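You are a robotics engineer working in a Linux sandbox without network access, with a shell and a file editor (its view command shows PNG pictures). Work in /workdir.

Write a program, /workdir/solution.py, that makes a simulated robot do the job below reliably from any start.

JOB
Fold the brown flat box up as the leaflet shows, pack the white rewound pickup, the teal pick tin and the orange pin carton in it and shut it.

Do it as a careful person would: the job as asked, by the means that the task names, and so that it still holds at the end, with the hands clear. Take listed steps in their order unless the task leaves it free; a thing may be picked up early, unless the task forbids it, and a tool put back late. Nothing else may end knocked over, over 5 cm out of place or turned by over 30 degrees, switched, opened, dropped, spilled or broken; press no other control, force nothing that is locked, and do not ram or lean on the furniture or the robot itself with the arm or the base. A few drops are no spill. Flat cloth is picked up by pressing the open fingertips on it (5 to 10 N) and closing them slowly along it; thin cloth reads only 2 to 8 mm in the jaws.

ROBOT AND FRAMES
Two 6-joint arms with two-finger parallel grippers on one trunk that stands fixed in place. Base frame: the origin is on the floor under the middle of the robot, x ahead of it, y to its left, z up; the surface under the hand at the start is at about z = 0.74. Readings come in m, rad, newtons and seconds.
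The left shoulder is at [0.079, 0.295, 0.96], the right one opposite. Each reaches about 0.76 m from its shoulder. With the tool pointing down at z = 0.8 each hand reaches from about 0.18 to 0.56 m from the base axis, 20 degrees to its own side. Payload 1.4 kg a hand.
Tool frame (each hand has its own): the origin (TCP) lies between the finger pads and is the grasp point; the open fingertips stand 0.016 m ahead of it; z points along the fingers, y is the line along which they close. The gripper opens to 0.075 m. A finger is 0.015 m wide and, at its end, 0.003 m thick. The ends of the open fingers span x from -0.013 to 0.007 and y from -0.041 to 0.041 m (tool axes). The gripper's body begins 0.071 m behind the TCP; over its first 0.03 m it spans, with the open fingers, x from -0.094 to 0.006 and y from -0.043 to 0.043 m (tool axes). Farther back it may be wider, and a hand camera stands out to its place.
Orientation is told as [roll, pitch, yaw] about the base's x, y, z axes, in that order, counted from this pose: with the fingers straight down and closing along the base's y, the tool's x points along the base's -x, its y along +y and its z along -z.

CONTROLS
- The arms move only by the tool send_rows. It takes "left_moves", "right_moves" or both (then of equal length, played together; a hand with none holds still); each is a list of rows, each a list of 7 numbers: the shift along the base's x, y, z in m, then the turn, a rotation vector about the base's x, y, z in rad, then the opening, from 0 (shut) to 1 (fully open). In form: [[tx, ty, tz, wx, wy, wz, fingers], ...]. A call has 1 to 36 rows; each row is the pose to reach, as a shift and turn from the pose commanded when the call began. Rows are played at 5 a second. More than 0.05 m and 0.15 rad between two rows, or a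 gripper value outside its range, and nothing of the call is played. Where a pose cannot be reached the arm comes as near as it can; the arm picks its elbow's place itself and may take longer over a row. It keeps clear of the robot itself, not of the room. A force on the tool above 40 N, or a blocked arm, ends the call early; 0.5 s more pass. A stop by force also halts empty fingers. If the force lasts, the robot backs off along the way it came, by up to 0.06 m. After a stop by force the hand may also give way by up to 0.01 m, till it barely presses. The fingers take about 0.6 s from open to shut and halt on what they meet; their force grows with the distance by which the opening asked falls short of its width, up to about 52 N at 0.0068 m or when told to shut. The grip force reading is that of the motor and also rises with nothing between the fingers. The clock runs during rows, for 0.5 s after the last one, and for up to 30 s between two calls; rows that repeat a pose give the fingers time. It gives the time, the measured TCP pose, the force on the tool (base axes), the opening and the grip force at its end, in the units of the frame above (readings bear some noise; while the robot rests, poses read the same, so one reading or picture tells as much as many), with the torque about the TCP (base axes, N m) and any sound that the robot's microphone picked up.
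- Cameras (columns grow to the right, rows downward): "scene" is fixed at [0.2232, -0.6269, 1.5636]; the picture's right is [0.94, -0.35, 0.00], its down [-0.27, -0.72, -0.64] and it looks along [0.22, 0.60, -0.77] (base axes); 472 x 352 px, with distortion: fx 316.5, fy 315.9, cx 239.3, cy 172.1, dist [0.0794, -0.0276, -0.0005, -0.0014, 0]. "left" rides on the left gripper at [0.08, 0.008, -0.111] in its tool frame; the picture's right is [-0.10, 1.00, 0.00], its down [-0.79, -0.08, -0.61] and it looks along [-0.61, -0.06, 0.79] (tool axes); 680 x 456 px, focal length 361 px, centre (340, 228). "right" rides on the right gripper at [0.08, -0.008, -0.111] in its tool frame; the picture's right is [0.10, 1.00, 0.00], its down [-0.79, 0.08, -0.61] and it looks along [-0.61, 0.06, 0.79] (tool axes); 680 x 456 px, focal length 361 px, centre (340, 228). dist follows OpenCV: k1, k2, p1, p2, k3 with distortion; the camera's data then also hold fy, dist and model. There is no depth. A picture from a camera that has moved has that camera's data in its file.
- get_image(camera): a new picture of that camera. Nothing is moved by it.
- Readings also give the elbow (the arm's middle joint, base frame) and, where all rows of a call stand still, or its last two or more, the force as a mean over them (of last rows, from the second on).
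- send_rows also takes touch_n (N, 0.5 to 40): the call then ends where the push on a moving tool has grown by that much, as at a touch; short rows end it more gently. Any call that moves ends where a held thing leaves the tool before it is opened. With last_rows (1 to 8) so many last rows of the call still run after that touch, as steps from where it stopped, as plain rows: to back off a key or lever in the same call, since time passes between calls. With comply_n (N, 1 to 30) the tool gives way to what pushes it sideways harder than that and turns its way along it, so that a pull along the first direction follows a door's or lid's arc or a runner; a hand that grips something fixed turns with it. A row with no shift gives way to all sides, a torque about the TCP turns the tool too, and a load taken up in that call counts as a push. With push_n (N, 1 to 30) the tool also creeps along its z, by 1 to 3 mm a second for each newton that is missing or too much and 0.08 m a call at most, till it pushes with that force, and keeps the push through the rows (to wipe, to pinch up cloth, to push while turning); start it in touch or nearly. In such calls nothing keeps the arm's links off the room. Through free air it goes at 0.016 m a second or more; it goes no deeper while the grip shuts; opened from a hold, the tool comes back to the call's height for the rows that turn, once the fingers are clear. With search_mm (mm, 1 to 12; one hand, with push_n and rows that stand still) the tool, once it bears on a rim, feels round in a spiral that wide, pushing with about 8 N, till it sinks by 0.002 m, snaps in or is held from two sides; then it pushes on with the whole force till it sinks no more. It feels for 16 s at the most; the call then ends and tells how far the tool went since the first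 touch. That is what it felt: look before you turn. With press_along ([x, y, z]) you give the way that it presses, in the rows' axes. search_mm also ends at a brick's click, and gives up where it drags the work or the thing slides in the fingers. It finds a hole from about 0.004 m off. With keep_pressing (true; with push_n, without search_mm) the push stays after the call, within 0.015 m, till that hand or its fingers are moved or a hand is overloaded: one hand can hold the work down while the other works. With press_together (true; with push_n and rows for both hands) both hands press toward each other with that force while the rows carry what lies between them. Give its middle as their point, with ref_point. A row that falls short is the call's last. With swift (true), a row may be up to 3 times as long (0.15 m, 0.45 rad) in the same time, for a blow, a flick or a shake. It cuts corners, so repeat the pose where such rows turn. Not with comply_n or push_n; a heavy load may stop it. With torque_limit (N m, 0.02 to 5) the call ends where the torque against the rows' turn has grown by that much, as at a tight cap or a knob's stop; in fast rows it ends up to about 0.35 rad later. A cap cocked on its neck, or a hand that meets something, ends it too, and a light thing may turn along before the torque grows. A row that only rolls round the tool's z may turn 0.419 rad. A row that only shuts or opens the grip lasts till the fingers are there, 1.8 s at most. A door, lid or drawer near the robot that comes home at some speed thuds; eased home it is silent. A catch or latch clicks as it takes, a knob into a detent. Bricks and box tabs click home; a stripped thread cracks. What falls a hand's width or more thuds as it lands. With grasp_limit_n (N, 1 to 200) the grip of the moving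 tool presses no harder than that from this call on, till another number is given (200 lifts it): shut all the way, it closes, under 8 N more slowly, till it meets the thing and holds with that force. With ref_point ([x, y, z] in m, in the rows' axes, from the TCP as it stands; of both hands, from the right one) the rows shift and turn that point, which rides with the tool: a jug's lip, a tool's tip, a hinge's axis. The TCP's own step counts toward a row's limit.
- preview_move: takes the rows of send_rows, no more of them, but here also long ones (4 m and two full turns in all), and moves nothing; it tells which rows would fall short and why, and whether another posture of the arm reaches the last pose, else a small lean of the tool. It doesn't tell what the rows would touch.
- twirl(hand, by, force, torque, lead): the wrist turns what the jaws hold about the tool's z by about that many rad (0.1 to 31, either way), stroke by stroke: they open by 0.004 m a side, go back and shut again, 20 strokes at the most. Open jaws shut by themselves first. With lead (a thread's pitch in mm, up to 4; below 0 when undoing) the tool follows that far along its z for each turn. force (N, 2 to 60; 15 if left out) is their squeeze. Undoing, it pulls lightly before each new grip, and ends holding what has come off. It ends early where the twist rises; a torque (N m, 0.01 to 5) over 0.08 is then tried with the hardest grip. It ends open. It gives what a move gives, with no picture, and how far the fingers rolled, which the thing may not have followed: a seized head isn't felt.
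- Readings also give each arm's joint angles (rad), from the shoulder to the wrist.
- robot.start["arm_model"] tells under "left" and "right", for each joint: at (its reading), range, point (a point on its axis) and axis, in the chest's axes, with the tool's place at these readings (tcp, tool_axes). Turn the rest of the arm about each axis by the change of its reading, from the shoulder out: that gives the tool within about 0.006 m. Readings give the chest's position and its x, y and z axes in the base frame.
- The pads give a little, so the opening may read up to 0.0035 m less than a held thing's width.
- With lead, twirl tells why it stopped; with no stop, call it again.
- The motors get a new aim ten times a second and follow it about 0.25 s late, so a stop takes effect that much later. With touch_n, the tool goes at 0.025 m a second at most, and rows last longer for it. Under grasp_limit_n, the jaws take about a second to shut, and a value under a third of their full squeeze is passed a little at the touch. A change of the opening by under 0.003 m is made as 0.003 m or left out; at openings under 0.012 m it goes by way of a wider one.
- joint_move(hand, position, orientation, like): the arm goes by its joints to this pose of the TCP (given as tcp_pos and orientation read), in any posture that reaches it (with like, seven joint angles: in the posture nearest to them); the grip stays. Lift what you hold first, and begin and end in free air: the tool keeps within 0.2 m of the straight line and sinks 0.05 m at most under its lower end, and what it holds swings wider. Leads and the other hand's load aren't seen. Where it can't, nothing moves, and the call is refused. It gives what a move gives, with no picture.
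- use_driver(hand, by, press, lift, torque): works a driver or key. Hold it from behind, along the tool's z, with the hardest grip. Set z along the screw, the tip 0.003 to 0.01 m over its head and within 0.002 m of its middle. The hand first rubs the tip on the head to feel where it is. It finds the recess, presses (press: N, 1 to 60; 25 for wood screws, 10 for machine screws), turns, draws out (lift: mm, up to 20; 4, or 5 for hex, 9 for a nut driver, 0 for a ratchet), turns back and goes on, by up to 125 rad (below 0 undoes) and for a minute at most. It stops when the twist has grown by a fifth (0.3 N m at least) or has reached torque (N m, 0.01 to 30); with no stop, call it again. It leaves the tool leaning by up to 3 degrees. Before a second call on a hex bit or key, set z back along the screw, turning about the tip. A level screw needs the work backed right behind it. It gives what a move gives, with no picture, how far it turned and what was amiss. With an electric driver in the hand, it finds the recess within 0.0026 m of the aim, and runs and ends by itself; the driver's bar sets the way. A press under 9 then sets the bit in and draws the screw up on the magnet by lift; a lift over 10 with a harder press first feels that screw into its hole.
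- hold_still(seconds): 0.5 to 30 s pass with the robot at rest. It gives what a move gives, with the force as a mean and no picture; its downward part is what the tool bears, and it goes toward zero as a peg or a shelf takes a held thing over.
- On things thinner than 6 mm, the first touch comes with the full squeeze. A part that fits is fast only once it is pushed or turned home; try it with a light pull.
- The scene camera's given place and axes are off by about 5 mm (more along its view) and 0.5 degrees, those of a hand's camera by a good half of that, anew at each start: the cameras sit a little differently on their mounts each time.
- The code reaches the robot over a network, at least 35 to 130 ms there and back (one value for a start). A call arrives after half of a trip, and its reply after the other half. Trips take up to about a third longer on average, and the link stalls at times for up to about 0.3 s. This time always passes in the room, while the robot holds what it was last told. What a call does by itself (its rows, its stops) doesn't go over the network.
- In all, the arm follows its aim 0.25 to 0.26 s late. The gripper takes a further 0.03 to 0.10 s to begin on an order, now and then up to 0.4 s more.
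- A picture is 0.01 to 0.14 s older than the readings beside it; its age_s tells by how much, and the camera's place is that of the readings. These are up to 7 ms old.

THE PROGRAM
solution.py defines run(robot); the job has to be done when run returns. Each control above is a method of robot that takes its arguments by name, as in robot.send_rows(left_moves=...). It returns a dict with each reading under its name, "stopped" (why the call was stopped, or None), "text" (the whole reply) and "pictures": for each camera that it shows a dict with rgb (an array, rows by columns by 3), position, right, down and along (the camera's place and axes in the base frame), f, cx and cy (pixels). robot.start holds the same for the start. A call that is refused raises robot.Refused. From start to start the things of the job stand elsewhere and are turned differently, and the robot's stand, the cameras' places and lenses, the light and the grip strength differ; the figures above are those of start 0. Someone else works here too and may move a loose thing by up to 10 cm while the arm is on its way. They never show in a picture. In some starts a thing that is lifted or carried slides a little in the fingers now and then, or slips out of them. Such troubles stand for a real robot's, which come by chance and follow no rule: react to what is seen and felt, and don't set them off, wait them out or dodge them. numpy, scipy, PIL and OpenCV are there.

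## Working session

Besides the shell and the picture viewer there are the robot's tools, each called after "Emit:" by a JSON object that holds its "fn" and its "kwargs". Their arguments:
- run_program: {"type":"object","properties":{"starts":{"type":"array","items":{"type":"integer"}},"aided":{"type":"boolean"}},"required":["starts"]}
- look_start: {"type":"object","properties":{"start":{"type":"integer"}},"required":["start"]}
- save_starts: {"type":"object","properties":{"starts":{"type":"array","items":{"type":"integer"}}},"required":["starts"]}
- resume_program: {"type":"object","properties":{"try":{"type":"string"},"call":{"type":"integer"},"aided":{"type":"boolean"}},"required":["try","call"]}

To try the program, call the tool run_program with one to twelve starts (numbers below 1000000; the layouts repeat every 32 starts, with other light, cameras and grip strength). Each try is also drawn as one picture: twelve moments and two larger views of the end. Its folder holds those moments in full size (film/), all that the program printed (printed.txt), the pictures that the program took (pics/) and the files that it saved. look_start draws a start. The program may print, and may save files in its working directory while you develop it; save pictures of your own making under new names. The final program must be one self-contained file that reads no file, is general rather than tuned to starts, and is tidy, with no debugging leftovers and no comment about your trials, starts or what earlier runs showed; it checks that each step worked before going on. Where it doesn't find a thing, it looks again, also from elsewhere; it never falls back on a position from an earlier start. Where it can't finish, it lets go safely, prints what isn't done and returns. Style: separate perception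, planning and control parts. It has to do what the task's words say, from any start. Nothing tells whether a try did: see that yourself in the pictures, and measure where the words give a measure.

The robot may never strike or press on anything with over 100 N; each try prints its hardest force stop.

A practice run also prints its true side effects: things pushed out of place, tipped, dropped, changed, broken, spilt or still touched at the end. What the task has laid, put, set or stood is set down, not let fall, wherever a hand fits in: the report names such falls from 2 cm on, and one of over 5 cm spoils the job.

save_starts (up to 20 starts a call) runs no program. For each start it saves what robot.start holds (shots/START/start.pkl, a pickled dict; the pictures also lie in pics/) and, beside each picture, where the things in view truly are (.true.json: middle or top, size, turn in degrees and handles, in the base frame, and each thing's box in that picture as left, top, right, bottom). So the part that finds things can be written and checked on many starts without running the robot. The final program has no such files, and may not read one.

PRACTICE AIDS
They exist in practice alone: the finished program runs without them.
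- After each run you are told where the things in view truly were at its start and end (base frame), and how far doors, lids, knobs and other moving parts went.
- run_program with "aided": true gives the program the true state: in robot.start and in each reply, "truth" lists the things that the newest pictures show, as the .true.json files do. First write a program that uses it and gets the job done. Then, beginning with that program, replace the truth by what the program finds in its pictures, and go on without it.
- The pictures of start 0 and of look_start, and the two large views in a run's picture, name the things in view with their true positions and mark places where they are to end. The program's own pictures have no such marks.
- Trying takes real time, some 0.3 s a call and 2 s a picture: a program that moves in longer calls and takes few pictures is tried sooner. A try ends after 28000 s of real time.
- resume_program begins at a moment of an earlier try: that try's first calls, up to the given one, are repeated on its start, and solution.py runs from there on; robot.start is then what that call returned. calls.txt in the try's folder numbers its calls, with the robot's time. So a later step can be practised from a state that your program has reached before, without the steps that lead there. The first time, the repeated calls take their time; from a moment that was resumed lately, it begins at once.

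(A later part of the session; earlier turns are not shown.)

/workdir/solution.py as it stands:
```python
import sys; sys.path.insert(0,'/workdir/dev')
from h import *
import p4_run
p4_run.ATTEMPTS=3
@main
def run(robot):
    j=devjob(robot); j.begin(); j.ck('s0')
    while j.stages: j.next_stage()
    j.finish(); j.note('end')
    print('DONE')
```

```bash
cd /workdir; sed -n 1,340p dev/p4_run.py
```

```text
from p3_job import *  # DEV
# ============================================================================
# The job, step by step
# ============================================================================

ATTEMPTS = 4
SET_TIME = 4.5
FULL_GRIP = 200
LATCHED = {"left side": 90, "right side": 90, "left front ear": 90, "right front ear": 90,
           "front": 89.5, "top": 81, "inner": 98}
SPRUNG_OPEN = {"back": 45, "lid": 46}
VIEWS = {"side": (70, 0, 150), "ears": (70, 0, 150), "catch": (70, -60, 165), "roll": (70, -60, 165),
         "wing": (70, 120, 150), "back": (110, 100, 185), "shut": (120, 0, 170)}
FOLDS = {  # step: for each of its folds, the angles that it may have and those at which it is done
    "side": {"{} side": ((0, 120), (78, 112)), "{} front ear": ((-60, 10), (-60, 10)), "{} back ear": ((-60, 10), (-60, 10))},
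    "ears": {"{} side": ((60, 112), (82, 112)), "{} front ear": ((-60, 110), (72, 104)), "{} back ear": ((-60, 110), (70, 104))},
    "catch": {"front": ((0, 80), (36, 95))},
    "roll": {"front": ((0, 100), (82, 100)), "top": ((0, 100), (65, 100)), "inner": ((0, 110), (60, 110))},
    "wing": {"{} wing": ((0, 124), (86, 124))},
    "back": {"back": ((0, 70), (30, 70)), "lid": ((-12, 20), (-20, 32)), "flap": ((0, 100), (52, 100))},
    "shut": {"back": ((20, 92), (80, 100)), "lid": ((-10, 96), (82, 110))},
}


def apart(first, second):
    """How far two poses of the box differ at its ends."""
    return np.linalg.norm(first[:2, 3] - second[:2, 3]) + 0.12 * abs(wrap(yaw_of(first) - yaw_of(second)))


class Job:
    def __init__(self, robot):
        self.rig = Rig(robot)
        self.chains = {hand: arm.chain for hand, arm in self.rig.arms.items()}
        self.box, self.table = None, None
        self.angles, self.last_seen, self.items, self.packed = {}, {}, {}, {}
        self.stages, self.tries = [], Counter()
        self.latched = False

    def note(self, *args):  # DEV
        pass  # DEV

    def ck(self, *args):  # DEV
        pass  # DEV

    def record(self, *args):  # DEV
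        pass  # DEV

    @property
    def layout(self):
        return Layout(self.chains, self.table, self.items)

    def own(self, hand):
        """The box's end that lies at a hand's side; and the other way round."""
        return hand if self.box[0, 1] > 0 else OTHER[hand]

    # ---- Looking

    def survey(self):
        """Finds the blank, and from close views of it how each arm's true pose differs from its readings."""
        rig, all_round = self.rig, np.arange(0, 360, 5)
        shots = [rig.shot_of(camera, picture) for camera, picture in rig.robot.start["pictures"].items()]
        rig.move(**{hand: [parked(hand)] for hand in HANDS}, step=0.045)
        guess = search_box(shots, on_table(0.4, 0.03, 0.0), {}, 0.26, all_round, 0.006)
        fits = []
        for hand in HANDS:
            for view in survey_views(self.chains[hand], hand, guess[:2, 3]):
                rig.move(**{hand: [view]}, step=0.04, rest=1)
                shot = rig.look(hand)
                if not fits:
                    guess = search_box([shot], guess, {}, 0.14, all_round, 0.006)
                seen = search_box([shot], guess, {}, 0.05, np.arange(-12, 13, 2))
                fits.append(BoxFit(shot, seen, {}, np.r_[[0.06] * 3, [0.02] * 3]))
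            rig.move(**{hand: [parked(hand)]}, step=0.04)
        self.box, misfit = calibrate(rig, fits)
        print("fits", [(fit.count, round(fit.share, 2)) for fit in fits], misfit, self.box[:2, 3] / MM, yaw_of(self.box) / DEG)  # DEV
        shots = [fit.shot for fit in fits]
        for shot in shots:
            shot.camera = rig.arms[shot.hand].true_camera(shot)
        for name in ITEMS:
            self.spot(name, shots)
        self.table = Table(shots, self.box, self.items)
        print("items", {name: (place[:2, 3] / MM).round() for name, place in self.items.items()}, self.table.edge)  # DEV

    def spot(self, name, shots):
        """Notes where an item lies on the table, if the pictures show it."""
        sightings = [sighting for shot in shots for sighting in sight(shot, name)
                     if np.abs(sighting.pose[:2, 3] - self.box[:2, 3]).max() < 0.42]
        if sightings:
            self.items[name] = min(sightings, key=lambda sighting: sighting.doubt).pose
        return bool(sightings)

    def inspect(self, hand, step, doubts=None):
        """Looks across the box and reads its pose and its folds anew, from another view if the first is poor."""
        doubts = {name: span for name, span in (doubts or {}).items() if not (self.latched and name in LATCHED)}
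        loose = [name for name in self.angles if not (self.latched and name in LATCHED)]
        spot, guesses = np.array(VIEWS[step]), [self.last_seen] + [{**self.angles, **SPRUNG_OPEN}] * ("lid" in doubts)
        for looker, shift in ((hand, (0, 0, 0)), (hand, (40, 0, 60)), (OTHER[hand], (20, 0, 40))):
            if looker != hand:
                self.stand_by(hand)
            view = box_view(self.chains[looker], looker, self.box, spot + shift, OPENING * (step == "shut"))
            self.rig.fly({looker: view}, rest=1, grip=FULL_GRIP)
            shot = self.rig.look(looker)
            fit = read_box(shot, self.box, self.angles, loose, doubts)
            for angles in guesses:
                if fit.share < 0.9 and angles != self.angles:
                    fit = max(fit, read_box(shot, self.box, angles, loose, doubts), key=BoxFit.merit)
            self.record(step, loose, doubts, fit)  # DEV
            if looker != hand:
                self.stand_by(looker)
            if fit.count >= 40 and fit.share >= 0.55:
                break
        else:
            raise GiveUp("the box isn't to be seen")
        self.box = on_table(*fit.box[:2, 3], yaw_of(fit.box))
        self.angles.update({name: fit.angles[name] / DEG for name in doubts})
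        self.last_seen = dict(self.angles)
        for name in list(self.items):
            self.spot(name, [shot])
        return shot

    def doubts(self, hand, step):
        """The folds that a step works on, with the angles that they may have."""
        spans = {name.format(self.own(hand)): span for name, (span, _) in FOLDS[step].items()}
        return {**spans, "lid": (-10, 70)} if step == "back" and self.angles.get("lid", 0) > 20 else spans

    def lacking(self, hand, step):
        """The folds of a step that aren't as they should be."""
        wanted = {name.format(self.own(hand)): span for name, (_, span) in FOLDS[step].items()}
        return [name for name, (low, high) in wanted.items() if not low <= self.angles.get(name, 0) <= high]

    # ---- Getting ready for a step

    def stand_by(self, *hands):
        self.rig.fly({hand: Way(within_reach(self.chains[hand], ready_way(self.box, hand).pose, parked(hand).pose))
                      for hand in hands})

    def park(self, *hands):
        self.rig.fly({hand: parked(hand) for hand in hands})

    def withdraw(self):
        """Lets go of whatever the hands hold or press, and takes them clear of the box."""
        rig = self.rig
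        widths = {hand: min(arm.width + 14 * MM, OPENING) if arm.width > 1.5 * MM else 0.0 for hand, arm in rig.arms.items()}
        rig.move(**{hand: [Way(arm.tool, arm.grip * OPENING)] for hand, arm in rig.arms.items()}, strict=False)
        rig.move(**{hand: [Way(None, widths[hand])] for hand in HANDS}, rest=2, grip=FULL_GRIP, strict=False)
        for hand, arm in rig.arms.items():
            below = TABLE_Z + 0.13 - apply(arm.tool, TIP)[2]
            if below > 0:
                back = backed_off(Way(arm.tool), 25)
                rig.move(**{hand: [back, raised(back, max(below / MM - 20, 0))]}, step=0.015, strict=False)
        self.stand_by(*HANDS)
        rig.settle()

    def sites(self, step, hand):
        return [role.site(self.chains, facing(self.box)) for role in roles_of(step, hand)]

    def arrange(self):
        """Takes the box to where the next stages are within reach, unless it lies well enough."""
        carriers = [hand for hand in HANDS if 70 < self.angles.get(hand + " side", 0) < 115]
        if carriers and self.box[0, 1] < 0.45:
            self.turn_round(OTHER[carriers[0]])
        move = self.layout.best_place(self.box, self.angles, self.stages, carriers) if carriers else None
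        if move:
            self.stand_by(*HANDS)
            self.carry(*move)

    def carry(self, goal, hand):
        """Draws the box over the mat by a standing side."""
        rig, grip = self.rig, roles_of("carry", hand)[0]
        print("carry", hand, goal[:2, 3] / MM, yaw_of(goal) / DEG)  # DEV
        self.inspect(hand, "side")
        site = grip.site(self.chains, self.box, goal)
        rig.move(**{hand: [carrying_way(site, hand, height, 40) for height in (110, 70, 22)]})
        rig.move(**{hand: [carrying_way(site, hand, 22, 0)]}, rest=3, grip=25)
        self.note("gripped", hand)  # DEV
        sites = [Site(blend(self.box, goal, share), site.ease) for share in np.linspace(0, 1, 7)]
        rig.move(**{hand: [carrying_way(site, hand, 27, 0) for site in sites] + [carrying_way(sites[-1], hand, 22, 0)]},
                 step=0.012, swing=0.06, rest=1)
        self.note("drawn", hand)  # DEV
        rig.move(**{hand: [carrying_way(sites[-1], hand, height, 36) for height in (22, 22, 110)]}, grip=FULL_GRIP)
        self.box = goal
        self.stand_by(hand)

    def turn_round(self, hand):
        """Lifts a blank that lies the wrong way round by its standing side, and sets it down with the lid away."""
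        rig, side = self.rig, SIDE_OF[hand]
        self.park(OTHER[hand])
        self.inspect(hand, "side")
        self.ck("turn")  # DEV
        first, *sites = self.layout.best_turn(self.box, hand)[1]
        rig.move(**{hand: [lifting_way(first, hand, height, 40) for height in (110, 70, 22)]})
        rig.move(**{hand: [lifting_way(first, hand, 22)]}, rest=3, grip=40)
        self.note("gripped", hand)  # DEV
        held = inverse(lifting_way(first, hand, 22).pose) @ self.box
        try:
            rig.move(**{hand: [lifting_way(site, hand, 27) for site in (first, sites[0])]}, step=0.012, retries=0)
            rig.move(**{hand: [lifting_way(sites[0], hand, 22 + Layout.LIFT, 0, Layout.CANT)]}, step=0.012, swing=0.06, retries=0, rest=2)  # DEV
            self.note("lifted", hand)  # DEV
            rig.move(**{hand: [lifting_way(site, hand, 22 + Layout.LIFT, 0, Layout.CANT) for site in sites]},
                     step=0.012, swing=0.06, retries=0)
            self.note("turned", hand)  # DEV
            rig.move(**{hand: [lifting_way(sites[-1], hand, 22)]}, step=0.008, retries=0, rest=1)
        finally:
            place = rig.arms[hand].tool @ held
            self.box = on_table(*place[:2, 3], yaw_of(place))
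        self.note("down", hand)  # DEV
        rig.move(**{hand: [lifting_way(sites[-1], hand, height, 36) for height in (22, 22, 110)]}, grip=FULL_GRIP)
        self.stand_by(hand)

    def approach(self, step, ends, in_doubt):
        """Sees to it that the box lies where a step can be done, and gives the hand for it, which has had a look."""
        for _ in range(ATTEMPTS):
            self.arrange()
            layout, before = self.layout, self.box
            hand = min(map(self.own, ends), key=lambda hand: layout.step_costs(facing(before)[None], self.stages[0][0], hand)[0])
            self.stand_by(OTHER[hand])
            self.inspect(hand, step, self.doubts(hand, step) if in_doubt else {})
            if apart(before, self.box) < 15 * MM:
                break
        return hand

    # ---- Folding

    def meet_edge(self, hand, panel, hold):
        """Sets the fingertips on the mat beside a flat panel and slides them against its edge.

        The panel's site takes on the height at which this hand finds the mat. Friction may leave the fingertips
        high on the edge, so they ease off and press down once more before they bite.
        """
        rig, arm = self.rig, self.rig.arms[hand]
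        rig.move(**{hand: [panel.sliding(11, 100), panel.sliding(11, 12)], hold.hand: [hold.over(100), hold.over(12)]})
        rig.move(**{hand: [panel.sliding(11, -2, 0, down) for down in (0, 9, 9, 3)], hold.hand: hold.set_down()[2:]}, step=0.008)
        self.note("touch", hand)  # DEV
        height, press = panel.tip(arm)[2], panel.PRESS
        if height > 7:
            raise Setback("the fingertips came down on something")
        if apply(panel.site.box, panel.tip(arm) * MM)[0] > self.table.edge + 4 * MM:
            panel.site, height = panel.site.lifted(height), 0.0
        counter = hold.down(-0.5 * press * panel.inward[:2])
        rig.move(**{hand: [panel.sliding(11, height, 0, 0.15 * press), panel.sliding(5, height, 3, 0.23 * press),
                           panel.sliding(0, height, press, 0.38 * press)], hold.hand: [hold.down()] * 2 + [counter]}, step=0.005)
        self.note("push", hand)  # DEV
        for down in (0.15 * press, -1, -4):
            if panel.gap(arm) > 3:
                rig.move(**{hand: [panel.sliding(0, height, press, down)]})
                self.note("eased", hand)  # DEV
        if abs(panel.gap(arm)) > 7:
            raise Setback("the fingertips didn't meet the edge")
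        rig.move(**{hand: [panel.sliding(0, height, *effort) for effort in ((2, 1), (2, 9), (press, 9), (press, 3))]})
        self.note("bite", hand)  # DEV

    def catch_flap(self, hand, flap):
        """Lifts a flat panel by the friction on its edge. Gives the angle at which it will rest."""
        rig, arm = self.rig, self.rig.arms[hand]
        start, aim = flap.place_of(arm), 0.0
        for _ in range(3):
            short = flap.CATCH - flap.turned(start, arm)
            if short > 2:
                rig.move(**{hand: [flap.caught(start, angle) for angle in steps(aim, aim + short + 3, 6)]}, rest=3)
                aim += short + 3
                self.note(f"caught {aim:.0f} {flap.turned(start, arm):.0f}", hand)  # DEV
        if not 30 < flap.turned(start, arm) < 80:
            raise Setback("the fingertips lost the edge")
        return 0.47 * flap.turned(start, arm)

    def fold_flap(self, hand, kind):
        """Creases a flat side or wing far past upright, so that it springs back to upright."""
        site, held = self.sites(kind, hand)
        rig, flap, hold, end = self.rig, Flap(site, hand, kind), Hold(held, OTHER[hand], kind), self.own(hand)
        rest = self.angles.get(f"{end} {kind}", 0)
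        if rest < 12:
            self.meet_edge(hand, flap, hold)
            rest = self.catch_flap(hand, flap)
        else:
            rig.move(**{hand: [flap.sliding(11, 100), flap.sliding(11, 40)], hold.hand: hold.set_down()})
        rig.move(**{hand: flap.hook_and_turn(rest), hold.hand: [hold.down()]}, step=0.012)
        self.note("peak", hand)  # DEV
        rig.wait(SET_TIME)
        rig.move(**{hand: flap.let_back()})
        rig.move(**{hold.hand: [hold.over(2), hold.over(85)]})
        self.stand_by(hold.hand)
        self.angles[f"{end} {kind}"] = 0.58 * flap.peak
        if kind == "side":
            self.angles.update({end + " front ear": -42, end + " back ear": -42})

    def turn_ears(self, hand):
        rig, side, lacking = self.rig, SIDE_OF[hand], self.lacking(hand, "ears")
        if hand + " front ear" in lacking:
            site, held = self.sites("front ear", hand)
            hold, angle = Hold(held, OTHER[hand], "front ear"), self.angles[hand + " front ear"]
            rig.move(**{hand: [site.way((side * 125, -70, 100))], hold.hand: hold.set_down()})
            if angle < 14:
                self.ear_stroke(site, hand, "front first", angle - 12, 72, 10)
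            self.ear_stroke(site, hand, "front second", max(angle - 12, 2), 148, 70)
            rig.move(**{hand: [site.way((side * 125, 0, 85))], hold.hand: [hold.over(2), hold.over(70)]})
        site, held = self.sites("back ear", hand)
        hold = Hold(held, OTHER[hand], "back ear")
        rig.move(**{hand: [site.way((side * 125, 0, 85))], hold.hand: hold.set_down()})
        if hand + " back ear" in lacking:
            self.ear_stroke(site, hand, "back", self.angles[hand + " back ear"] - 12, 143, 60)
        nudge = [site.against(hand + " side", {hand + " side": angle}, (side * 128, 0), 0, (side * 20, 0), push)
                 for angle, push in ((70, 0), (94, 1.5))]
        rig.move(**{hand: [raised(nudge[0], 45), *nudge, nudge[1], nudge[0], raised(nudge[0], 50)]}, step=0.02)
        rig.move(**{hold.hand: [hold.over(2), hold.over(85)]})
        self.stand_by(hold.hand)
        self.angles.update({hand + " side": 90, hand + " front ear": 86, hand + " back ear": 84})

    def ear_stroke(self, site, hand, stroke, first, peak, last):
        start = ear_way(site, hand, stroke, first)
        self.rig.move(**{hand: [raised(start, 50), start] + [ear_way(site, hand, stroke, angle, 1.4)
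                                                              for angle in steps(first + 10, peak, 14)]})
        self.note(stroke, hand)  # DEV
        if peak > 90:
            self.rig.wait(SET_TIME - 1)
        back = [ear_way(site, hand, stroke, angle) for angle in steps(peak - 15, last, 20)]
        self.rig.move(**{hand: back + [raised(back[-1], 50)]})

    def lift_front(self, hand):
        """Raises the front wall, its top and the inner wall as one, so that they stay about half way up."""
        site, held = self.sites("catch", hand)
        rig, arm, front, hold = self.rig, self.rig.arms[hand], Front(site, hand), Hold(held, OTHER[hand], "catch")
        first = self.angles.get("front", 0)
        if first < 7:
            self.meet_edge(hand, front, hold)
            first, up = 0, front.tip(arm)[2]
        else:
            up = -5
            start = front.caught(first, up, 0, 12)
            rig.move(**{hand: [raised(start, 80), start], hold.hand: hold.set_down()})
            rig.move(**{hand: [front.caught(first, up, 0, 2), front.caught(first, up)],
                        hold.hand: [hold.down(-0.5 * front.PRESS * front.inward[:2])]}, step=0.008)
        self.note("hooked", hand)  # DEV
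        rig.move(**{hand: [front.caught(angle, up) for angle in (*steps(first, first + 15, 3), *steps(first + 21, 86, 6))]})
        self.note("up", hand)  # DEV
        if abs(front.gap(arm)) > 12:
            raise Setback("the finger lost the inner wall's edge")
        rig.wait(SET_TIME - 1)
        away = front.caught(48, up, 0, 14)
        rig.move(**{hand: [front.caught(angle, up, 5) for angle in (74, 62, 48)] + [front.caught(48, up, 0), away, raised(away, 70)],
                    hold.hand: [hold.down()]})
```

```bash
cd /workdir; sed -n 341,663p dev/p4_run.py; cat dev/h.py
```

```text
        rig.move(**{hold.hand: [hold.over(2), hold.over(90)]})
        self.stand_by(hold.hand)
        self.angles["front"] = 46

    def roll_front(self, hand):
        site, held = self.sites("roll", hand)
        rig, side, front, hold = self.rig, SIDE_OF[hand], Front(site, hand), Hold(held, OTHER[hand], "roll")
        first = min(self.angles["front"] - 6, 40)
        start = front.pushed_up(first)
        rig.move(**{hand: [raised(start, 85), start], hold.hand: hold.set_down()})
        rig.move(**{hand: [front.pushed_up(angle, np.interp(angle, [40, 75], [0, 2.5])) for angle in steps(first + 7, 88, 8)]
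                    + [front.rolled(roll, 5) for roll in steps(10, 50, 10)]
                    + [front.rolled(roll, 6, 6) for roll in steps(60, 100, 10)]})
        self.note("rolled", hand)  # DEV
        rig.move(**{hold.hand: [hold.over(2), hold.over(15), hold.over(55, (-side * 20, 14)), hold.over(80, (-side * 90, 24))]})
        rig.move(**{hand: [front.rolled(roll, 7, 2) for roll in steps(110, 130, 10)]})
        self.note("r130", hand)  # DEV
        self.ck("r130")  # DEV
        self.latch_front(hand, front)
        self.stand_by(hold.hand)
        self.angles.update(LATCHED)

    def latch_front(self, hand, front):
        """The jaws squeeze the tabs over their slots, then ease off while pressing down so that the tabs drop in."""
        rig, arm = self.rig, self.rig.arms[hand]
        rig.move(**{hand: [front.rolled(roll, 2, -2) for roll in steps(140, 160, 10)]})
        height, rig.heard = front.site.tip_of(arm)[2], []
        for _ in range(6):
            rig.move(**{hand: [front.astride(height + 2, 14), front.astride(height + 6, 0)]}, rest=4, grip=FULL_GRIP)
            heard = list(rig.heard); self.note("squeeze", hand); rig.heard = heard  # DEV
            for grip in (22, 15, 10) if arm.width < 10 * MM else ():
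                if rig.clicks < 2:
                    rig.move(**{hand: [front.astride(height, 0, 20)]}, rest=3, grip=grip)
                    heard = list(rig.heard); self.note(f"latch {grip}", hand); rig.heard = heard  # DEV
            if rig.clicks >= 2:
                break
        self.latched = rig.clicks >= 2
        rig.move(**{hand: [front.astride(height, 0), front.astride(height, 34), front.astride(height, 34), front.astride(100, 34)]},
                 grip=FULL_GRIP)
        self.note("front", hand)  # DEV

    def fold_back(self, hand):
        """Creases the back wall's foot and the lid's flap, while the other hand holds the front wall."""
        if self.angles.get("lid", 0) > 32:
            self.flatten_lid(hand)
        rig, holder, held = self.rig, OTHER[hand], self.sites("back", hand)[1]
        rig.move(**{holder: [clamp_way(held, holder, 100, 30), clamp_way(held, holder, 16, 30)]})
        rig.move(**{holder: [clamp_way(held, holder, 16, 0)]}, rest=2)
        rig.move(**{holder: [clamp_way(held, holder, 16, 0, 8)]})
        if "back" in self.lacking(hand, "back"):
            self.raise_back(hand, Lid(Site(self.box), hand))
            self.inspect(hand, "back", {"back": FOLDS["back"]["back"][0]})
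        if "back" not in self.lacking(hand, "back"):
            self.crease_flap(hand, Lid(Site(self.box), hand))
        rig.move(**{holder: [clamp_way(held, holder, 16, width) for width in (0, 30, 30)] + [clamp_way(held, holder, 100, 30)]})
        self.stand_by(holder)

    def raise_back(self, hand, lid):
        rig, first = self.rig, self.angles.get("back", 0)
        rig.move(**{hand: [raised(lid.by_wing(first, 34), 80), lid.by_wing(first, 34)]})
        rig.move(**{hand: [lid.by_wing(first, 0)]}, rest=3, grip=14)
        self.note("wing held", hand)  # DEV
        rig.move(**{hand: [lid.by_wing(angle, 0, 3) for angle in steps(first + 6, 102, 6)]})
        self.note("up", hand)  # DEV
        rig.wait(SET_TIME)
        rig.move(**{hand: [lid.by_wing(angle, 0) for angle in steps(95, 62, 8)]})
        rig.move(**{hand: [lid.by_wing(62, 30), lid.by_wing(62, 30), lid.by_wing(62, 30, out=60)]}, grip=FULL_GRIP)
        self.note("let go", hand)  # DEV
        self.angles.update(back=46, lid=0)

    def crease_flap(self, hand, lid, peak=120):
        rig, back, bend = self.rig, self.angles["back"], self.angles.get("lid", 0)
        upright, rest = 90 - back - bend, 0.57 * peak
        rig.move(**{hand: [lid.by_flap(back, bend, upright + 20, 54, 70), lid.by_flap(back, bend, upright, 54, 45),
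                           lid.by_flap(back, bend, upright, 54)]})
        rig.move(**{hand: [lid.by_flap(back, bend, upright, 0)]}, rest=3)
        self.note("pinched", hand)  # DEV
        rig.move(**{hand: [lid.by_flap(np.interp(angle, [upright, peak], [back, back - 10]), bend, angle, 0)
                           for angle in steps(upright + 10, peak, 10)]})
        self.note("peak", hand)  # DEV
        rig.wait(3)
        rig.move(**{hand: [lid.by_flap(back, bend, rest, width) for width in (0, 20, 20)] + [lid.by_flap(back, bend, rest, 20, 60)]})
        self.note("flap", hand)  # DEV
        self.angles.update(back=back - 4, flap=rest)

    # ---- Packing

    def find(self, name):
        """Looks over the table for an item: first where it was last seen, then round that and round the box."""
        last = self.items.get(name, self.box)[:3, 3]
        ring = [(0, 0, 0), (0, 0.1, 0), (0, -0.1, 0), (0.1, 0, 0), (-0.1, 0, 0)]
        points = [last + shift for shift in ring] + [self.box[:3, 3] + 2.4 * np.array(shift) for shift in ring[:4]]
        for point in points:
            hand = min(HANDS, key=lambda hand: np.linalg.norm((point - self.chains[hand].points[0])[:2]))
            self.park(OTHER[hand])
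            self.rig.fly({hand: table_view(self.chains[hand], hand, point)}, rest=1)
            shot = self.rig.look(hand)
            if self.spot_in_box(name, shot) or self.spot(name, [shot]):
                return
        raise GiveUp(f"the {name} isn't to be found")

    def spot_in_box(self, name, shot):
        """Notes an item as packed if the picture shows it on the box's floor."""
        for sighting in sight(shot, name, TABLE_Z + CARD):
            place = inverse(self.box) @ sighting.pose
            if np.all(np.abs(place[:2, 3]) < (0.09, 0.05)):
                print("  in box", name, place[:2, 3] / MM, yaw_of(place) / DEG, sighting.doubt / MM)  # DEV
                self.packed[name] = place
                self.items.pop(name, None)
        return name in self.packed

    def plan_packing(self, name):
        others = {other: place for other, place in self.items.items() if other != name}
        packed = {other: self.box @ place for other, place in self.packed.items()}
        packing = Packing(Layout(self.chains, self.table, others), self.box, self.angles, name, packed)
        return packing, *packing.plan(self.items[name])

    def pack(self, name):
        for attempt in range(ATTEMPTS + 1):
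            try:
                if attempt or name not in self.items:
                    self.find(name)
                if name not in self.packed and attempt < ATTEMPTS:
                    self.ck(f"{name}_{attempt}")  # DEV
                    self.pick_and_put(name)
                if name in self.packed:
                    return
            except Setback as trouble:
                print(f"{name}: {trouble}")
                self.note("setback", *HANDS)  # DEV
                self.withdraw()
        raise GiveUp(f"the {name} can't be packed")

    def pick_and_put(self, name):
        rig = self.rig
        packing, hand, width, pick, put, route = self.plan_packing(name)
        self.park(OTHER[hand])
        self.stand_by(hand)
        view = raised(backed_off(Way(pick), 95), 15).pose
        rig.fly({hand: Way(within_reach(self.chains[hand], view, parked(hand).pose), OPENING)}, rest=1)
        before = self.items[name]
        if not self.spot(name, [rig.look(hand)]) or np.linalg.norm((self.items[name] - before)[:2, 3]) > 25 * MM:
            raise Setback("it isn't where it was")
        print(name, hand, (self.items[name] - before)[:2, 3] / MM)  # DEV
        packing, hand, width, pick, put, route = self.plan_packing(name)
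        arm, wide = rig.arms[hand], min(width + packing.PICK_PLAY, OPENING)
        rig.move(**{hand: [raised(Way(pick, wide), 70), raised(Way(pick, wide), 20)]})
        rig.move(**{hand: [Way(pick, wide)]}, step=0.008, rest=1)
        rig.move(**{hand: [Way(pick, 0.0)]}, rest=4, grip=18)
        self.note("picked", hand)  # DEV
        if not -5 * MM < arm.width - width < 3 * MM:
            raise Setback("the jaws didn't shut on it as they should")
        try:
            rig.move(**{hand: [Way(tool, 0.0) for tool in route]}, retries=0, rest=1)
            self.note("over", hand)  # DEV
            rig.move(**{hand: [raised(Way(put, 0.0), 12)]}, step=0.015, retries=0)
        except Setback:
            self.put_back(hand, name, pick, route)
            raise
        rig.move(**{hand: [Way(put, 0.0, -2 * Z)]}, step=0.006, retries=0, rest=1)
        self.note("put", hand)  # DEV
        loose = Way(put, arm.width + packing.PUT_PLAY + 2 * MM)
        rig.move(**{hand: [loose, loose, loose, raised(loose, 25), raised(loose, 90)]}, step=0.02)
        self.items[name] = packing.slot
        self.spot_in_box(name, self.inspect(hand, "side"))
        self.note("packed", hand)  # DEV

    def put_back(self, hand, name, pick, route):
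        """Sets an item that is still in the jaws down where it was. One that has slipped out is looked for below them."""
        rig, arm = self.rig, self.rig.arms[hand]
        rig.wait(1)
        if arm.width < 10 * MM:
            self.items[name] = on_table(*apply(arm.tool, TIP)[:2], 0.0)
            return
        rig.settle()
        passed = min(range(len(route)), key=lambda index: np.linalg.norm((route[index] - arm.tool)[:2, 3]))
        rig.move(**{hand: [Way(tool, 0.0) for tool in (*route[passed::-1], pick)]}, step=0.015, retries=0, strict=False)

    # ---- Shutting

    def hold_corner(self, hand):
        """The other hand presses on the box's front corner."""
        corner = Hold(self.sites("shut", hand)[1], OTHER[hand], "shut")
        self.rig.move(**{corner.hand: corner.set_down()})
        self.note("held", corner.hand)  # DEV
        if not corner.bears(self.rig.arms[corner.hand]):
            raise Setback("the holding fingers missed the box's corner")
        return corner

    def shut(self, hand):
        rig, lid, corner = self.rig, Lid(Site(self.box), hand), self.hold_corner(hand)
        back, bend, flap = self.angles["back"], self.angles["lid"], self.angles["flap"]
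        start = lid.pushed_over(back, bend, flap, gap=14)
        upright = min(bend + (90 - back) * (0.25 if bend < 10 else 0.55), 56)
        rig.move(**{hand: [backed_off(start, 70), start]})
        rig.move(**{hand: [lid.pushed_over(angle, np.interp(angle, [back, 90], [bend, upright]), flap,
                                           np.interp(angle, [back, 90], [0, 2.3])) for angle in steps(back, 90, 7)],
                    corner.hand: [corner.down(), corner.down(), corner.down((0, 2))]})
        self.note("upright", hand, corner.hand)  # DEV
        rig.move(**{hand: [lid.pushed_over(90, angle, flap, 2.3) for angle in steps(upright, 56, 6)],
                    corner.hand: [corner.down((0, 2))] * 3 + [corner.down()]}, rest=1)
        self.note("over", hand, corner.hand)  # DEV
        self.ck("over")  # DEV
        if not corner.bears(rig.arms[corner.hand]):
            raise Setback("the holding fingers slid off the box's corner")
        self.tuck(hand, lid, corner)
        self.stand_by(corner.hand)
        self.angles.update(back=88, lid=94)

    def flatten_lid(self, hand):
        """Takes the crease out of a lid that has sprung open again, since it would close before the back wall is up."""
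        rig, lid, corner = self.rig, Lid(Site(self.box), hand), self.hold_corner(hand)
        back, bend, flap = self.angles["back"], self.angles["lid"], self.angles["flap"]
        start = lid.pushed_back(back, bend, flap, gap=14)
        rig.move(**{hand: [backed_off(start, 60), start]
                    + [lid.pushed_back(back * share, bend * share, flap, 2) for share in steps(1, 0, 0.1)]
                    + [lid.pushed_back(0, 0, flap, 6)]})
        self.note("flat", hand)  # DEV
        rig.wait(SET_TIME)
        back_up = [lid.pushed_back(angle, angle, flap, gap=angle / 2) for angle in steps(0, 18, 6)]
        rig.move(**{hand: back_up + [backed_off(back_up[-1], 70)]})
        rig.move(**{corner.hand: corner.lift_off(10, 50)})
        self.stand_by(corner.hand)
        self.note("let go", hand)  # DEV
        self.angles.update(back=8, lid=10)
        self.inspect(hand, "back")

    def tuck(self, hand, lid, corner):
        """Bends the flap in with one fingertip till it is over the inside, lowers it there and presses the lid."""
        rig, arm = self.rig, self.rig.arms[hand]
        angle, spot = lid.touched(arm)
        rest, inward = self.angles["flap"], 1.5
        rig.move(**{hand: [lid.tucking(spot, angle, flap, np.interp(flap, [rest, 118], [-1.4, inward]))
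                           for flap in steps(rest - 4, 118, 7)]}, step=0.01, grip=20)
        for lid_angle in (angle, 64, 68, 72, 76):
            self.note(f"bent {lid.lag(arm):.1f} {inward:.1f}", hand)  # DEV
            if lid_angle == 64:
                rig.move(**{corner.hand: corner.lift_off(10, 50)})
            inward = np.clip(inward + 0.2 * lid.lag(arm), -2, 5)
            rig.move(**{hand: [lid.tucking(spot, lid_angle, 118, inward)]})
        self.note(f"dipped {lid.lag(arm):.1f}", hand)  # DEV
        width = arm.grip * OPENING / MM
        rig.move(**{hand: [lid.pressed(spot, lid_angle, tilt, width + wider, (0, -4))
                           for lid_angle, tilt, wider in ((77, 18, 5), (79, 10, 11), (82, 3, 17))]}, step=0.01, swing=0.06)
        self.note("peeled", hand)  # DEV
        rig.move(**{hand: [lid.pressed(spot, 86, -3, 62, (0, -4)), lid.pressed(spot, 90, -7, 62, (0, -10))]}, step=0.01)
        self.note("pressed", hand)  # DEV
        rig.wait(SET_TIME + 1)
        rest = lid.pressed(spot, 90, -7, 62)
        rig.move(**{hand: [rest, raised(rest, 12), raised(rest, 70)]}, step=0.01)
        self.note("shut", hand)  # DEV

    # ---- The whole job

    def begin(self):
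        self.survey()
        first = self.own(self.layout.first_hand(self.box))
        self.stages = [(("side",), (first,)), (("side",), (OTHER[first],)),
                       *[(("front ear", "back ear"), (hand,)) for hand in HANDS], (("catch",), HANDS), (("roll",), HANDS),
                       *[(("wing",), (hand,)) for hand in HANDS], (("back",), HANDS), (("shut",), HANDS)]

    def next_stage(self):
        """Does the first stage that is left and looks whether it worked; if not, it stays first."""
        stage = (first, *_), ends = self.stages[0]
        step = "ears" if first == "front ear" else first
        if self.tries[stage] >= ATTEMPTS:
            raise GiveUp(f"the step '{step}' fails")
        for name in Packing.PLACES if step == "shut" else ():
            if name not in self.packed:
                self.pack(name)
        try:
            hand = self.approach(step, ends, in_doubt=self.tries[stage] > 0)
            if self.tries[stage] == 0 or self.lacking(hand, step):
                if self.undone_before(step):
                    self.stages.insert(0, ((self.undone_before(step),), HANDS))
                    return
                print(step, hand, self.tries[stage])  # DEV
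                self.ck(f"{step}{len(self.stages)}_{self.tries[stage]}")  # DEV
                self.ACTIONS[step](self, hand)
                self.inspect(hand, step, self.doubts(hand, step))
            if self.lacking(hand, step):
                print(f"{step}: not yet as it should be: {', '.join(self.lacking(hand, step))}")
            else:
                self.stages.pop(0)
        except Setback as trouble:
            print(f"{step}: {trouble}")
            self.note("setback", *HANDS)  # DEV
            self.withdraw()
        self.tries[stage] += 1

    def undone_before(self, step):
        """The earlier step that a failed try at this one has undone, if any."""
        front, back, lid = (self.angles.get(name, 0) for name in ("front", "back", "lid"))
        if step == "roll" and front < 28:
            return "catch"
        if step == "shut" and back < 75 and (back < 26 or lid > 32):
            return "back"
        return None

    ACTIONS = {"side": lambda job, hand: job.fold_flap(hand, "side"), "ears": turn_ears, "catch": lift_front,
               "roll": roll_front, "wing": lambda job, hand: job.fold_flap(hand, "wing"), "back": fold_back, "shut": shut}

    def left_to_do(self):
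        steps = [steps[0] for steps, _ in self.stages] if self.box is not None else ["all"]
        return ", ".join(steps + [f"pack the {name}" for name in ITEMS if name not in self.packed])

    def finish(self):
        """Takes the hands clear of everything."""
        if self.box is not None:
            self.withdraw()
        self.rig.move(**{hand: [parked(hand)] for hand in HANDS}, step=0.04, strict=False)


def run(robot):
    job = Job(robot)
    try:
        job.begin()
        while job.stages:
            job.next_stage()
        print("The box is folded, packed and shut.")
    except (GiveUp, Setback, robot.Refused) as trouble:
        print(f"Giving up: {trouble}. Not done: {job.left_to_do()}.")
    job.finish()
"""experiment harness"""
from p2_ctl import *
import pickle,os,time,sys
np.set_printoptions(precision=1,suppress=True,linewidth=220)
SIGN={'left':1,'right':-1}
class Log:
    def __init__(s,robot): s.r=robot; s.start=robot.start; s.Refused=robot.Refused; s.log=[('start',{},robot.start)]; s.n=0; s.truth={}; s.eat(robot.start)
    def eat(s,o):
        s.fresh={t['name'].replace('brown flat box','').strip():t for t in o.get('truth') or []}; s.truth.update(s.fresh)
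    def __getattr__(s,n):
        def f(**k):
            o=getattr(s.r,n)(**k); s.log.append((n,k,o)); s.n+=1; s.eat(o); return o
        return f
    def save(s): pickle.dump(s.log,open('log.pkl','wb'))
SHORT={'left side':'LS','right side':'RS','left front ear':'lfe','right front ear':'rfe','left back ear':'lbe','right back ear':'rbe','front wall':'FW','wall top':'top','inner wall':'IW','back wall':'BW','lid':'lid','lid flap':'flap','left lid wing':'lw','right lid wing':'rw'}
HIDE=set(); RECS=[]
def ck(rig,name,**extra):
    pickle.dump(dict(n=rig.robot.n,arms=rig.arms,extra=extra),open(f'ck_{name}.pkl','wb')); open('cks.txt','a').write(f'{name} {rig.robot.n}\n')
def restore(robot,run,name):
    d=pickle.load(open(f'/workdir/runs/{run}/ck_{name}.pkl','rb')); rig=Rig.__new__(Rig); rig.robot=robot; rig.arms=d['arms']; rig.heard=[]; rig.reply=robot.start; robot.n=d['n']
    for a in rig.arms.values():
        if not hasattr(a,'effort'): a.effort=np.zeros(3); a.aim=a.true_tool(a.chain.solve(a.told,a.joints)[0])
    return rig,d['extra']
def rep(rig,B,tag='',hands=HANDS):
    f=rig.robot.fresh; s=f'[{rig.robot.n}] {tag}: '+' '.join(f"{v}={f[k]['now']:.0f}" for k,v in SHORT.items() if k in f and abs(f[k]['now'])>.5 and v not in HIDE)
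    if '' in f: b=f['']; s+=f" box{(np.array(b['centre'])*1000).round().astype(int).tolist()} {b['yaw']:.0f} t{b['tilt']}"
    for h in hands:
        a=rig.arms[h]; s+=f" |{h[0]} tip{(apply(inverse(B)@a.tool,TIP)*1000).round(1).tolist()} P{(a.push@B[:3,:3]).round(1).tolist()} w{a.width*1000:.0f}"
    if rig.reply['stopped']: s+=' STOP '+rig.reply['stopped']
    if rig.heard: s+=' '+str(rig.heard); rig.heard=[]
    print(s)
def park(h): return hand_pose((.27,SIGN[h]*.33,.96),-SIGN[h]*.3)
def views(h,c):
    s=SIGN[h]
    return [hand_pose((c[0]-.03,c[1]+s*.10,.89),-s*.9,(0,s*.15)),hand_pose((c[0]-.07,c[1]+s*.03,.92),0),hand_pose((c[0]-.06,c[1]+s*.03,.87),-s*.3,(-.35,0)),hand_pose((c[0]-.04,c[1]-s*.04,.87),s*.7,(0,s*.3))]
def hp(B,tip,yaw=0,lean=(0,0),finger=0):
    """box frame, mm & degrees; yaw 0 = slanted edge toward lid"""
    return B@hand_pose(np.array(tip)*MM,(yaw+90)*DEG,np.array(lean)*DEG,finger*MM)
def W(B,tip,yaw=0,lean=(0,0),f=(0,0,0),w=0,finger=0):
    return Way(hp(B,tip,yaw,lean,finger),None if w is None else w*MM,B[:3,:3]@np.array(f,float))
def main(go):
    def run(robot):
        robot=Log(robot); out=sys.stdout; sys.stdout=open('log.txt','w',buffering=1)
        try: go(robot)
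        except (GiveUp,Setback) as e: print('GIVEUP',e)
        finally:
            robot.save(); sys.stdout=out; print(open('log.txt').read().splitlines()[-1][:150])
    return run
NAMES={'left side':'left side','right side':'right side','left front ear':'left front ear','right front ear':'right front ear','left back ear':'left back ear','right back ear':'right back ear','front':'front wall','top':'wall top','inner':'inner wall','back':'back wall','lid':'lid','flap':'lid flap','left wing':'left lid wing','right wing':'right lid wing'}
def true_angles(robot): return {k:robot.truth[v]['now']*DEG for k,v in NAMES.items() if v in robot.truth}
def refit(rig,h,B,angles,loose,spread=(.02,.02,.04,.005,.005,.002)):
    s=rig.look(h); f=BoxFit(s,B,{k:v*DEG for k,v in angles.items()},np.array(spread),{k:v*DEG for k,v in loose.items()},spans=(20,14,9,6,4,3))
    t=rig.robot.truth['']; Bn=on_table(*f.box[:2,3],yaw_of(f.box))
    print(f'  fit n{f.count} s{f.share:.2f}',(f.box[:3,3]*1000).round(1),round(yaw_of(f.box)/DEG,1),'true',t['centre'],t['yaw'],{k:round(f.angles[k]/DEG) for k in loose})
    return Bn,f
def devjob(robot,run=None,name=None):
    import p4_run
    class J(p4_run.Job):
        def note(s,tag,*hands): rep(s.rig,s.box,f"{s.rig.reply.get('time',0):.0f}s {tag}",hands)
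        def ck(s,name): ck(s.rig,name,B=s.box,state={k:v for k,v in s.__dict__.items() if k!='rig'})
        def record(s,step,loose,doubts,fit):
            r=s.rig.robot; tr={k:round(v/DEG) for k,v in true_angles(r).items()}; t=r.truth.get('')
            RECS.append(dict(i=len(r.log)-1,step=step,box=s.box,angles=dict(s.angles),loose=loose,doubts=doubts,truth=tr,tbox=t and truebox(r),hand=fit.shot.hand,arm=pickle.dumps(s.rig.arms[fit.shot.hand])))
            pickle.dump(RECS,open('recs.pkl','wb'))
            off=(apply(inverse(s.box),fit.box[:3,3])/MM).round(1).tolist()
            print(f'  [{r.n}] fit {step} {fit.shot.hand[0]} n{fit.count} s{fit.share:.2f} d{off} {wrap(yaw_of(fit.box)-yaw_of(s.box))/DEG:.1f}',
                  ' '.join(f"{SHORT[NAMES[k]]}{'?' if k in doubts else ''}={fit.angles[k]/DEG:.0f}/{tr.get(k)}" for k in dict.fromkeys([*doubts,*loose]) if k in doubts or abs(fit.angles[k]/DEG-tr.get(k,0))>5))
    j=J(robot)
    if run:
        j.rig,e=restore(robot,run,name); j.__dict__.update(e.get('state',{})); j.box=e['B']
    return j

def truebox(robot):
    t=robot.truth['']; return on_table(t['centre'][0],t['centre'][1],t['yaw']*DEG)

FRONT_DONE={'left side':90,'right side':90,'left front ear':90,'right front ear':90,'left back ear':84,'right back ear':84,'front':89.5,'top':81,'inner':98}

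def logged_shots(run,ckname='cal'):
    log=pickle.load(open(f'/workdir/runs/{run}/log.pkl','rb')); d=pickle.load(open(f'/workdir/runs/{run}/ck_{ckname}.pkl','rb'))
    rig=Rig.__new__(Rig); rig.arms=d['arms']; rig.heard=[]; out=[]
    for n,k,o in log[1:]:
        if n=='get_image':
            if k['camera']!='scene': out.append(rig.shot_of(k['camera'],o['pictures'][k['camera']]))
        elif 'left_tcp_pos' in o: rig.take(o)
    return rig,out,d['extra']['B']
```

```bash
cd /workdir; cat > dev/build.py <<'EOF'
"""concatenate the parts into one self-contained file"""
import re,sys
out=sys.argv[1] if len(sys.argv)>1 else '/workdir/solution.py'
parts=[]
for n in ('p0_geo','p1_vis','p2_ctl','p3_job','p4_run'):
    lines=[l.rstrip('\n') for l in open(f'/workdir/dev/{n}.py') if '# DEV' not in l]
    parts.append('\n'.join(lines).strip('\n'))
text='\n\n\n'.join(parts)+'\n'
text=re.sub(r'\n{3,}(    )',r'\n\n\1',text)
text=re.sub(r'\n{4,}','\n\n\n',text)
open(out,'w').write(text)
compile(text,out,'exec')
print(len(text.splitlines()),'lines')
EOF
python3 dev/build.py tmp/built.py; python3 -c "import pyflakes" 2>&1; grep -n "heard = list" tmp/built.py; cat tmp/short.sh tmp/sh2.sh; cat dev/rd.py dev/t_read.py; ls runs | tail -20
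```

```text
2226 lines
Traceback (most recent call last):
  File "<string>", line 1, in <module>
    import pyflakes
ModuleNotFoundError: No module named 'pyflakes'
#!/bin/bash
# usage: short.sh run pattern
f=/workdir/runs/$1/log.txt; [ -f $f ] || f=/workdir/runs/$1/printed.txt
sed -E 's/ (LS|RS)=(89|9[0-3]) / /g; s/ (LS|RS)=(89|9[0-3]) / /g; s/ (lfe|rfe|lbe|rbe)=(8[0-9]|90)\b//g; s/ box\[[^]]*\] -?[0-9]+ t0//' $f | grep -E "${2:-.}" | cut -c1-${3:-170}
#!/bin/bash
# usage: sh2.sh run from-pattern nlines width
sed -n "/$2/,\$p" /workdir/runs/$1/log.txt | head -${3:-30} | sed -E 's/ (LS|RS)=(89|9[0-3]) / /g; s/ (LS|RS)=(89|9[0-3]) / /g; s/ (lfe|rfe|lbe|rbe)=(8[0-9]|90|-4[0-9]|-3[89])\b//g; s/ FW=(89|90)//; s/ box\[[^]]*\] -?[0-9]+ t0//; s/, /,/g; s/tip//g' | cut -c1-${4:-150}
"""offline replay of inspections"""
from h import *
from p4_run import *
def recs(run):
    log=pickle.load(open(f'/workdir/runs/{run}/log.pkl','rb')); out=[]
    for r in pickle.load(open(f'/workdir/runs/{run}/recs.pkl','rb')):
        rig=Rig.__new__(Rig); rig.arms={r['hand']:pickle.loads(r['arm'])}
        r['shot']=(lambda rig=rig,r=r: rig.shot_of(r['hand'],log[r['i']][2]['pictures'][r['hand']])); r['run']=run; out.append(r)
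    return out
def overlay(shot,view,angles,col=(0,255,255),im=None):
    if im is None: im=np.uint8(np.clip(shot.rgb[...,::-1],0,255)).copy()
    fr=panel_frames(angles)
    for n,p in PANELS.items():
        P=shot.pixels(apply(view@fr[n],np.c_[p.outline,np.full(len(p.outline),CARD/2)]))
        cv2.polylines(im,[np.int32(P*16)],True,col,1,cv2.LINE_AA,4)
    return im
from rd import *
import p1_vis
for run in sys.argv[1:]:
    line=[]
    for r in recs(run):
        if not r['doubts']: continue
        s=r['shot'](); f=read_box(s,r['box'],r['angles'],r['loose'],r['doubts'])
        line+=[f"{r['i']}:{SHORT[NAMES[k]]}={f.angles[k]/DEG:.0f}/{r['truth'].get(k)}" for k in r['doubts'] if abs(f.angles[k]/DEG-r['truth'].get(k,0))>3.5]+['.']
    print(run,' '.join(line))
075_start23
076_start23
077_start23
078_start32
078_start35
078_start36
078_start37
078_start38
078_start40
078_start41
078_start42
079_start41
080_start32
080_start33
080_start35
080_start36
080_start41
080_start42
080_start46
080_start52
```

```bash
cd /workdir; cat runs/080_start46/log.txt | cut -c1-250 | head -20; ls runs/080_start46 runs/080_start46/pics; ls shots | head -50; ls shots/0 shots/0/pics
```

```text
mounts [1.0, 1.0]
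misfits [31.8 35.1 17.7 18.1 16.1 13.3 21.6 53.2 11.4 20.1 17.1  5.3]
fits [(9, 0.09), (55, 0.29), (11, 0.05), (21, 0.16), (4, 0.04), (3, 0.04), (32, 0.15), (37, 0.21), (8, 0.04), (20, 0.1), (21, 0.09), (0, 0.0)] 53.24251766116151 [ 610.7 -174.3] -115.98028467451452
items {'pickup': array([411., 116.]), 'tin': array([ 528., -329.]), 'carton': array([ 344., -363.])} 0.212
  [30] fit side r n19 s0.08 d[-35.8, -159.2, 1.7] 8.1 
  [32] fit side r n25 s0.11 d[-36.4, -177.2, -0.8] 2.9 
  [35] fit side l n32 s0.49 d[90.4, -62.0, 0.6] 15.7 
GIVEUP the box isn't to be seen
runs/080_start46:
calls.txt
ck_s0.pkl
cks.txt
film
film.png
log.pkl
log.txt
pics
printed.txt
recs.pkl
solution.py

runs/080_start46/pics:
000_left.json
000_left.png
000_right.json
000_right.png
000_scene.json
000_scene.png
004_left.json
004_left.png
006_left.json
006_left.png
009_left.json
009_left.png
011_left.json
011_left.png
014_left.json
014_left.png
016_left.json
016_left.png
020_right.json
020_right.png
023_right.json
023_right.png
025_right.json
025_right.png
028_right.json
028_right.png
030_right.json
030_right.png
033_right.json
033_right.png
038_right.json
038_right.png
041_right.json
041_right.png
045_left.json
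045_left.png
0
1
10
11
12
13
14
15
16
17
18
19
2
20
21
22
23
24
25
26
27
28
29
3
30
31
4
5
6
7
8
9
shots/0:
pics
start.pkl

shots/0/pics:
000_left.json
000_left.png
000_left.true.json
000_right.json
000_right.png
000_right.true.json
000_scene.json
000_scene.png
000_scene.true.json
```

```bash
cd /workdir; cat dev/mont.py; python3 dev/mont.py tmp/m.png 3 0.8 runs/080_start46/pics/000_scene.png runs/080_start46/pics/000_left.png runs/080_start46/pics/000_right.png runs/080_start46/pics/004_left.png runs/080_start46/pics/006_left.png runs/080_start46/pics/020_right.png; cat dev/t_find.py
```

```text
import cv2,glob,numpy as np,sys
# usage: mont.py out cols scale files...
out,cols,sc=sys.argv[1],int(sys.argv[2]),float(sys.argv[3])
ims=[]
for f in sys.argv[4:]:
    im=cv2.imread(f)
    if 'left' in f.split('/')[-1] or 'right' in f.split('/')[-1]: im=im[::-1,::-1]
    im=cv2.resize(im,(int(680*sc),int(456*sc)),interpolation=cv2.INTER_AREA if sc<1 else cv2.INTER_CUBIC)
    cv2.putText(im,f.split('/')[-1][:-4],(3,14),0,0.5,(0,255,255),1); ims.append(im)
while len(ims)%cols: ims.append(ims[0]*0)
cv2.imwrite(out,np.vstack([np.hstack(ims[i:i+cols]) for i in range(0,len(ims),cols)]))
from p2_ctl import *
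import pickle,json,time
np.set_printoptions(precision=2,suppress=True,linewidth=200)
class R: pass
for i in range(32):
    d=pickle.load(open(f'/workdir/shots/{i}/start.pkl','rb')); th={t['name']:t for c in ('scene','left','right') for t in json.load(open(f'/workdir/shots/{i}/pics/000_{c}.true.json'))['things']}
    b=th['brown flat box']; B=on_table(*b['centre'][:2],b['yaw']*DEG); r=R(); r.start=d; rig=Rig(r); t=time.time()
    sh={c:rig.shot_of(c,d['pictures'][c]) for c in ('scene','left','right')}
    E,sc=search_blank(sh.values(),(.4,.03),.26,np.arange(0,360,5)*DEG,cell=.006)
    s=f"{i:2d} {sc:.2f} {(E[:2,3]-B[:2,3])*1000} {wrap(yaw_of(E)-yaw_of(B))/DEG:5.1f} {time.time()-t:.1f}s"
    for c in sh:
        E2,sc=search_blank([sh[c]],E[:2,3],.05,yaw_of(E)+np.arange(-12,13,2)*DEG)
        f=BoxFit(sh[c],E2,{},np.r_[[.06]*3,[.02]*3] if c!='scene' else np.r_[.01,.01,.1,.02,.02,.005],spans=(20,14,9,6,4,3) if c!='scene' else (6,4,3,2))
        s+=f" | {sc:.2f} n{f.count:3d} {f.share:.2f} {(f.box[:3,3]-B[:3,3])*1000} {wrap(yaw_of(f.box)-yaw_of(B))/DEG:4.1f}"
    print(s,f'{time.time()-t:.1f}')
```

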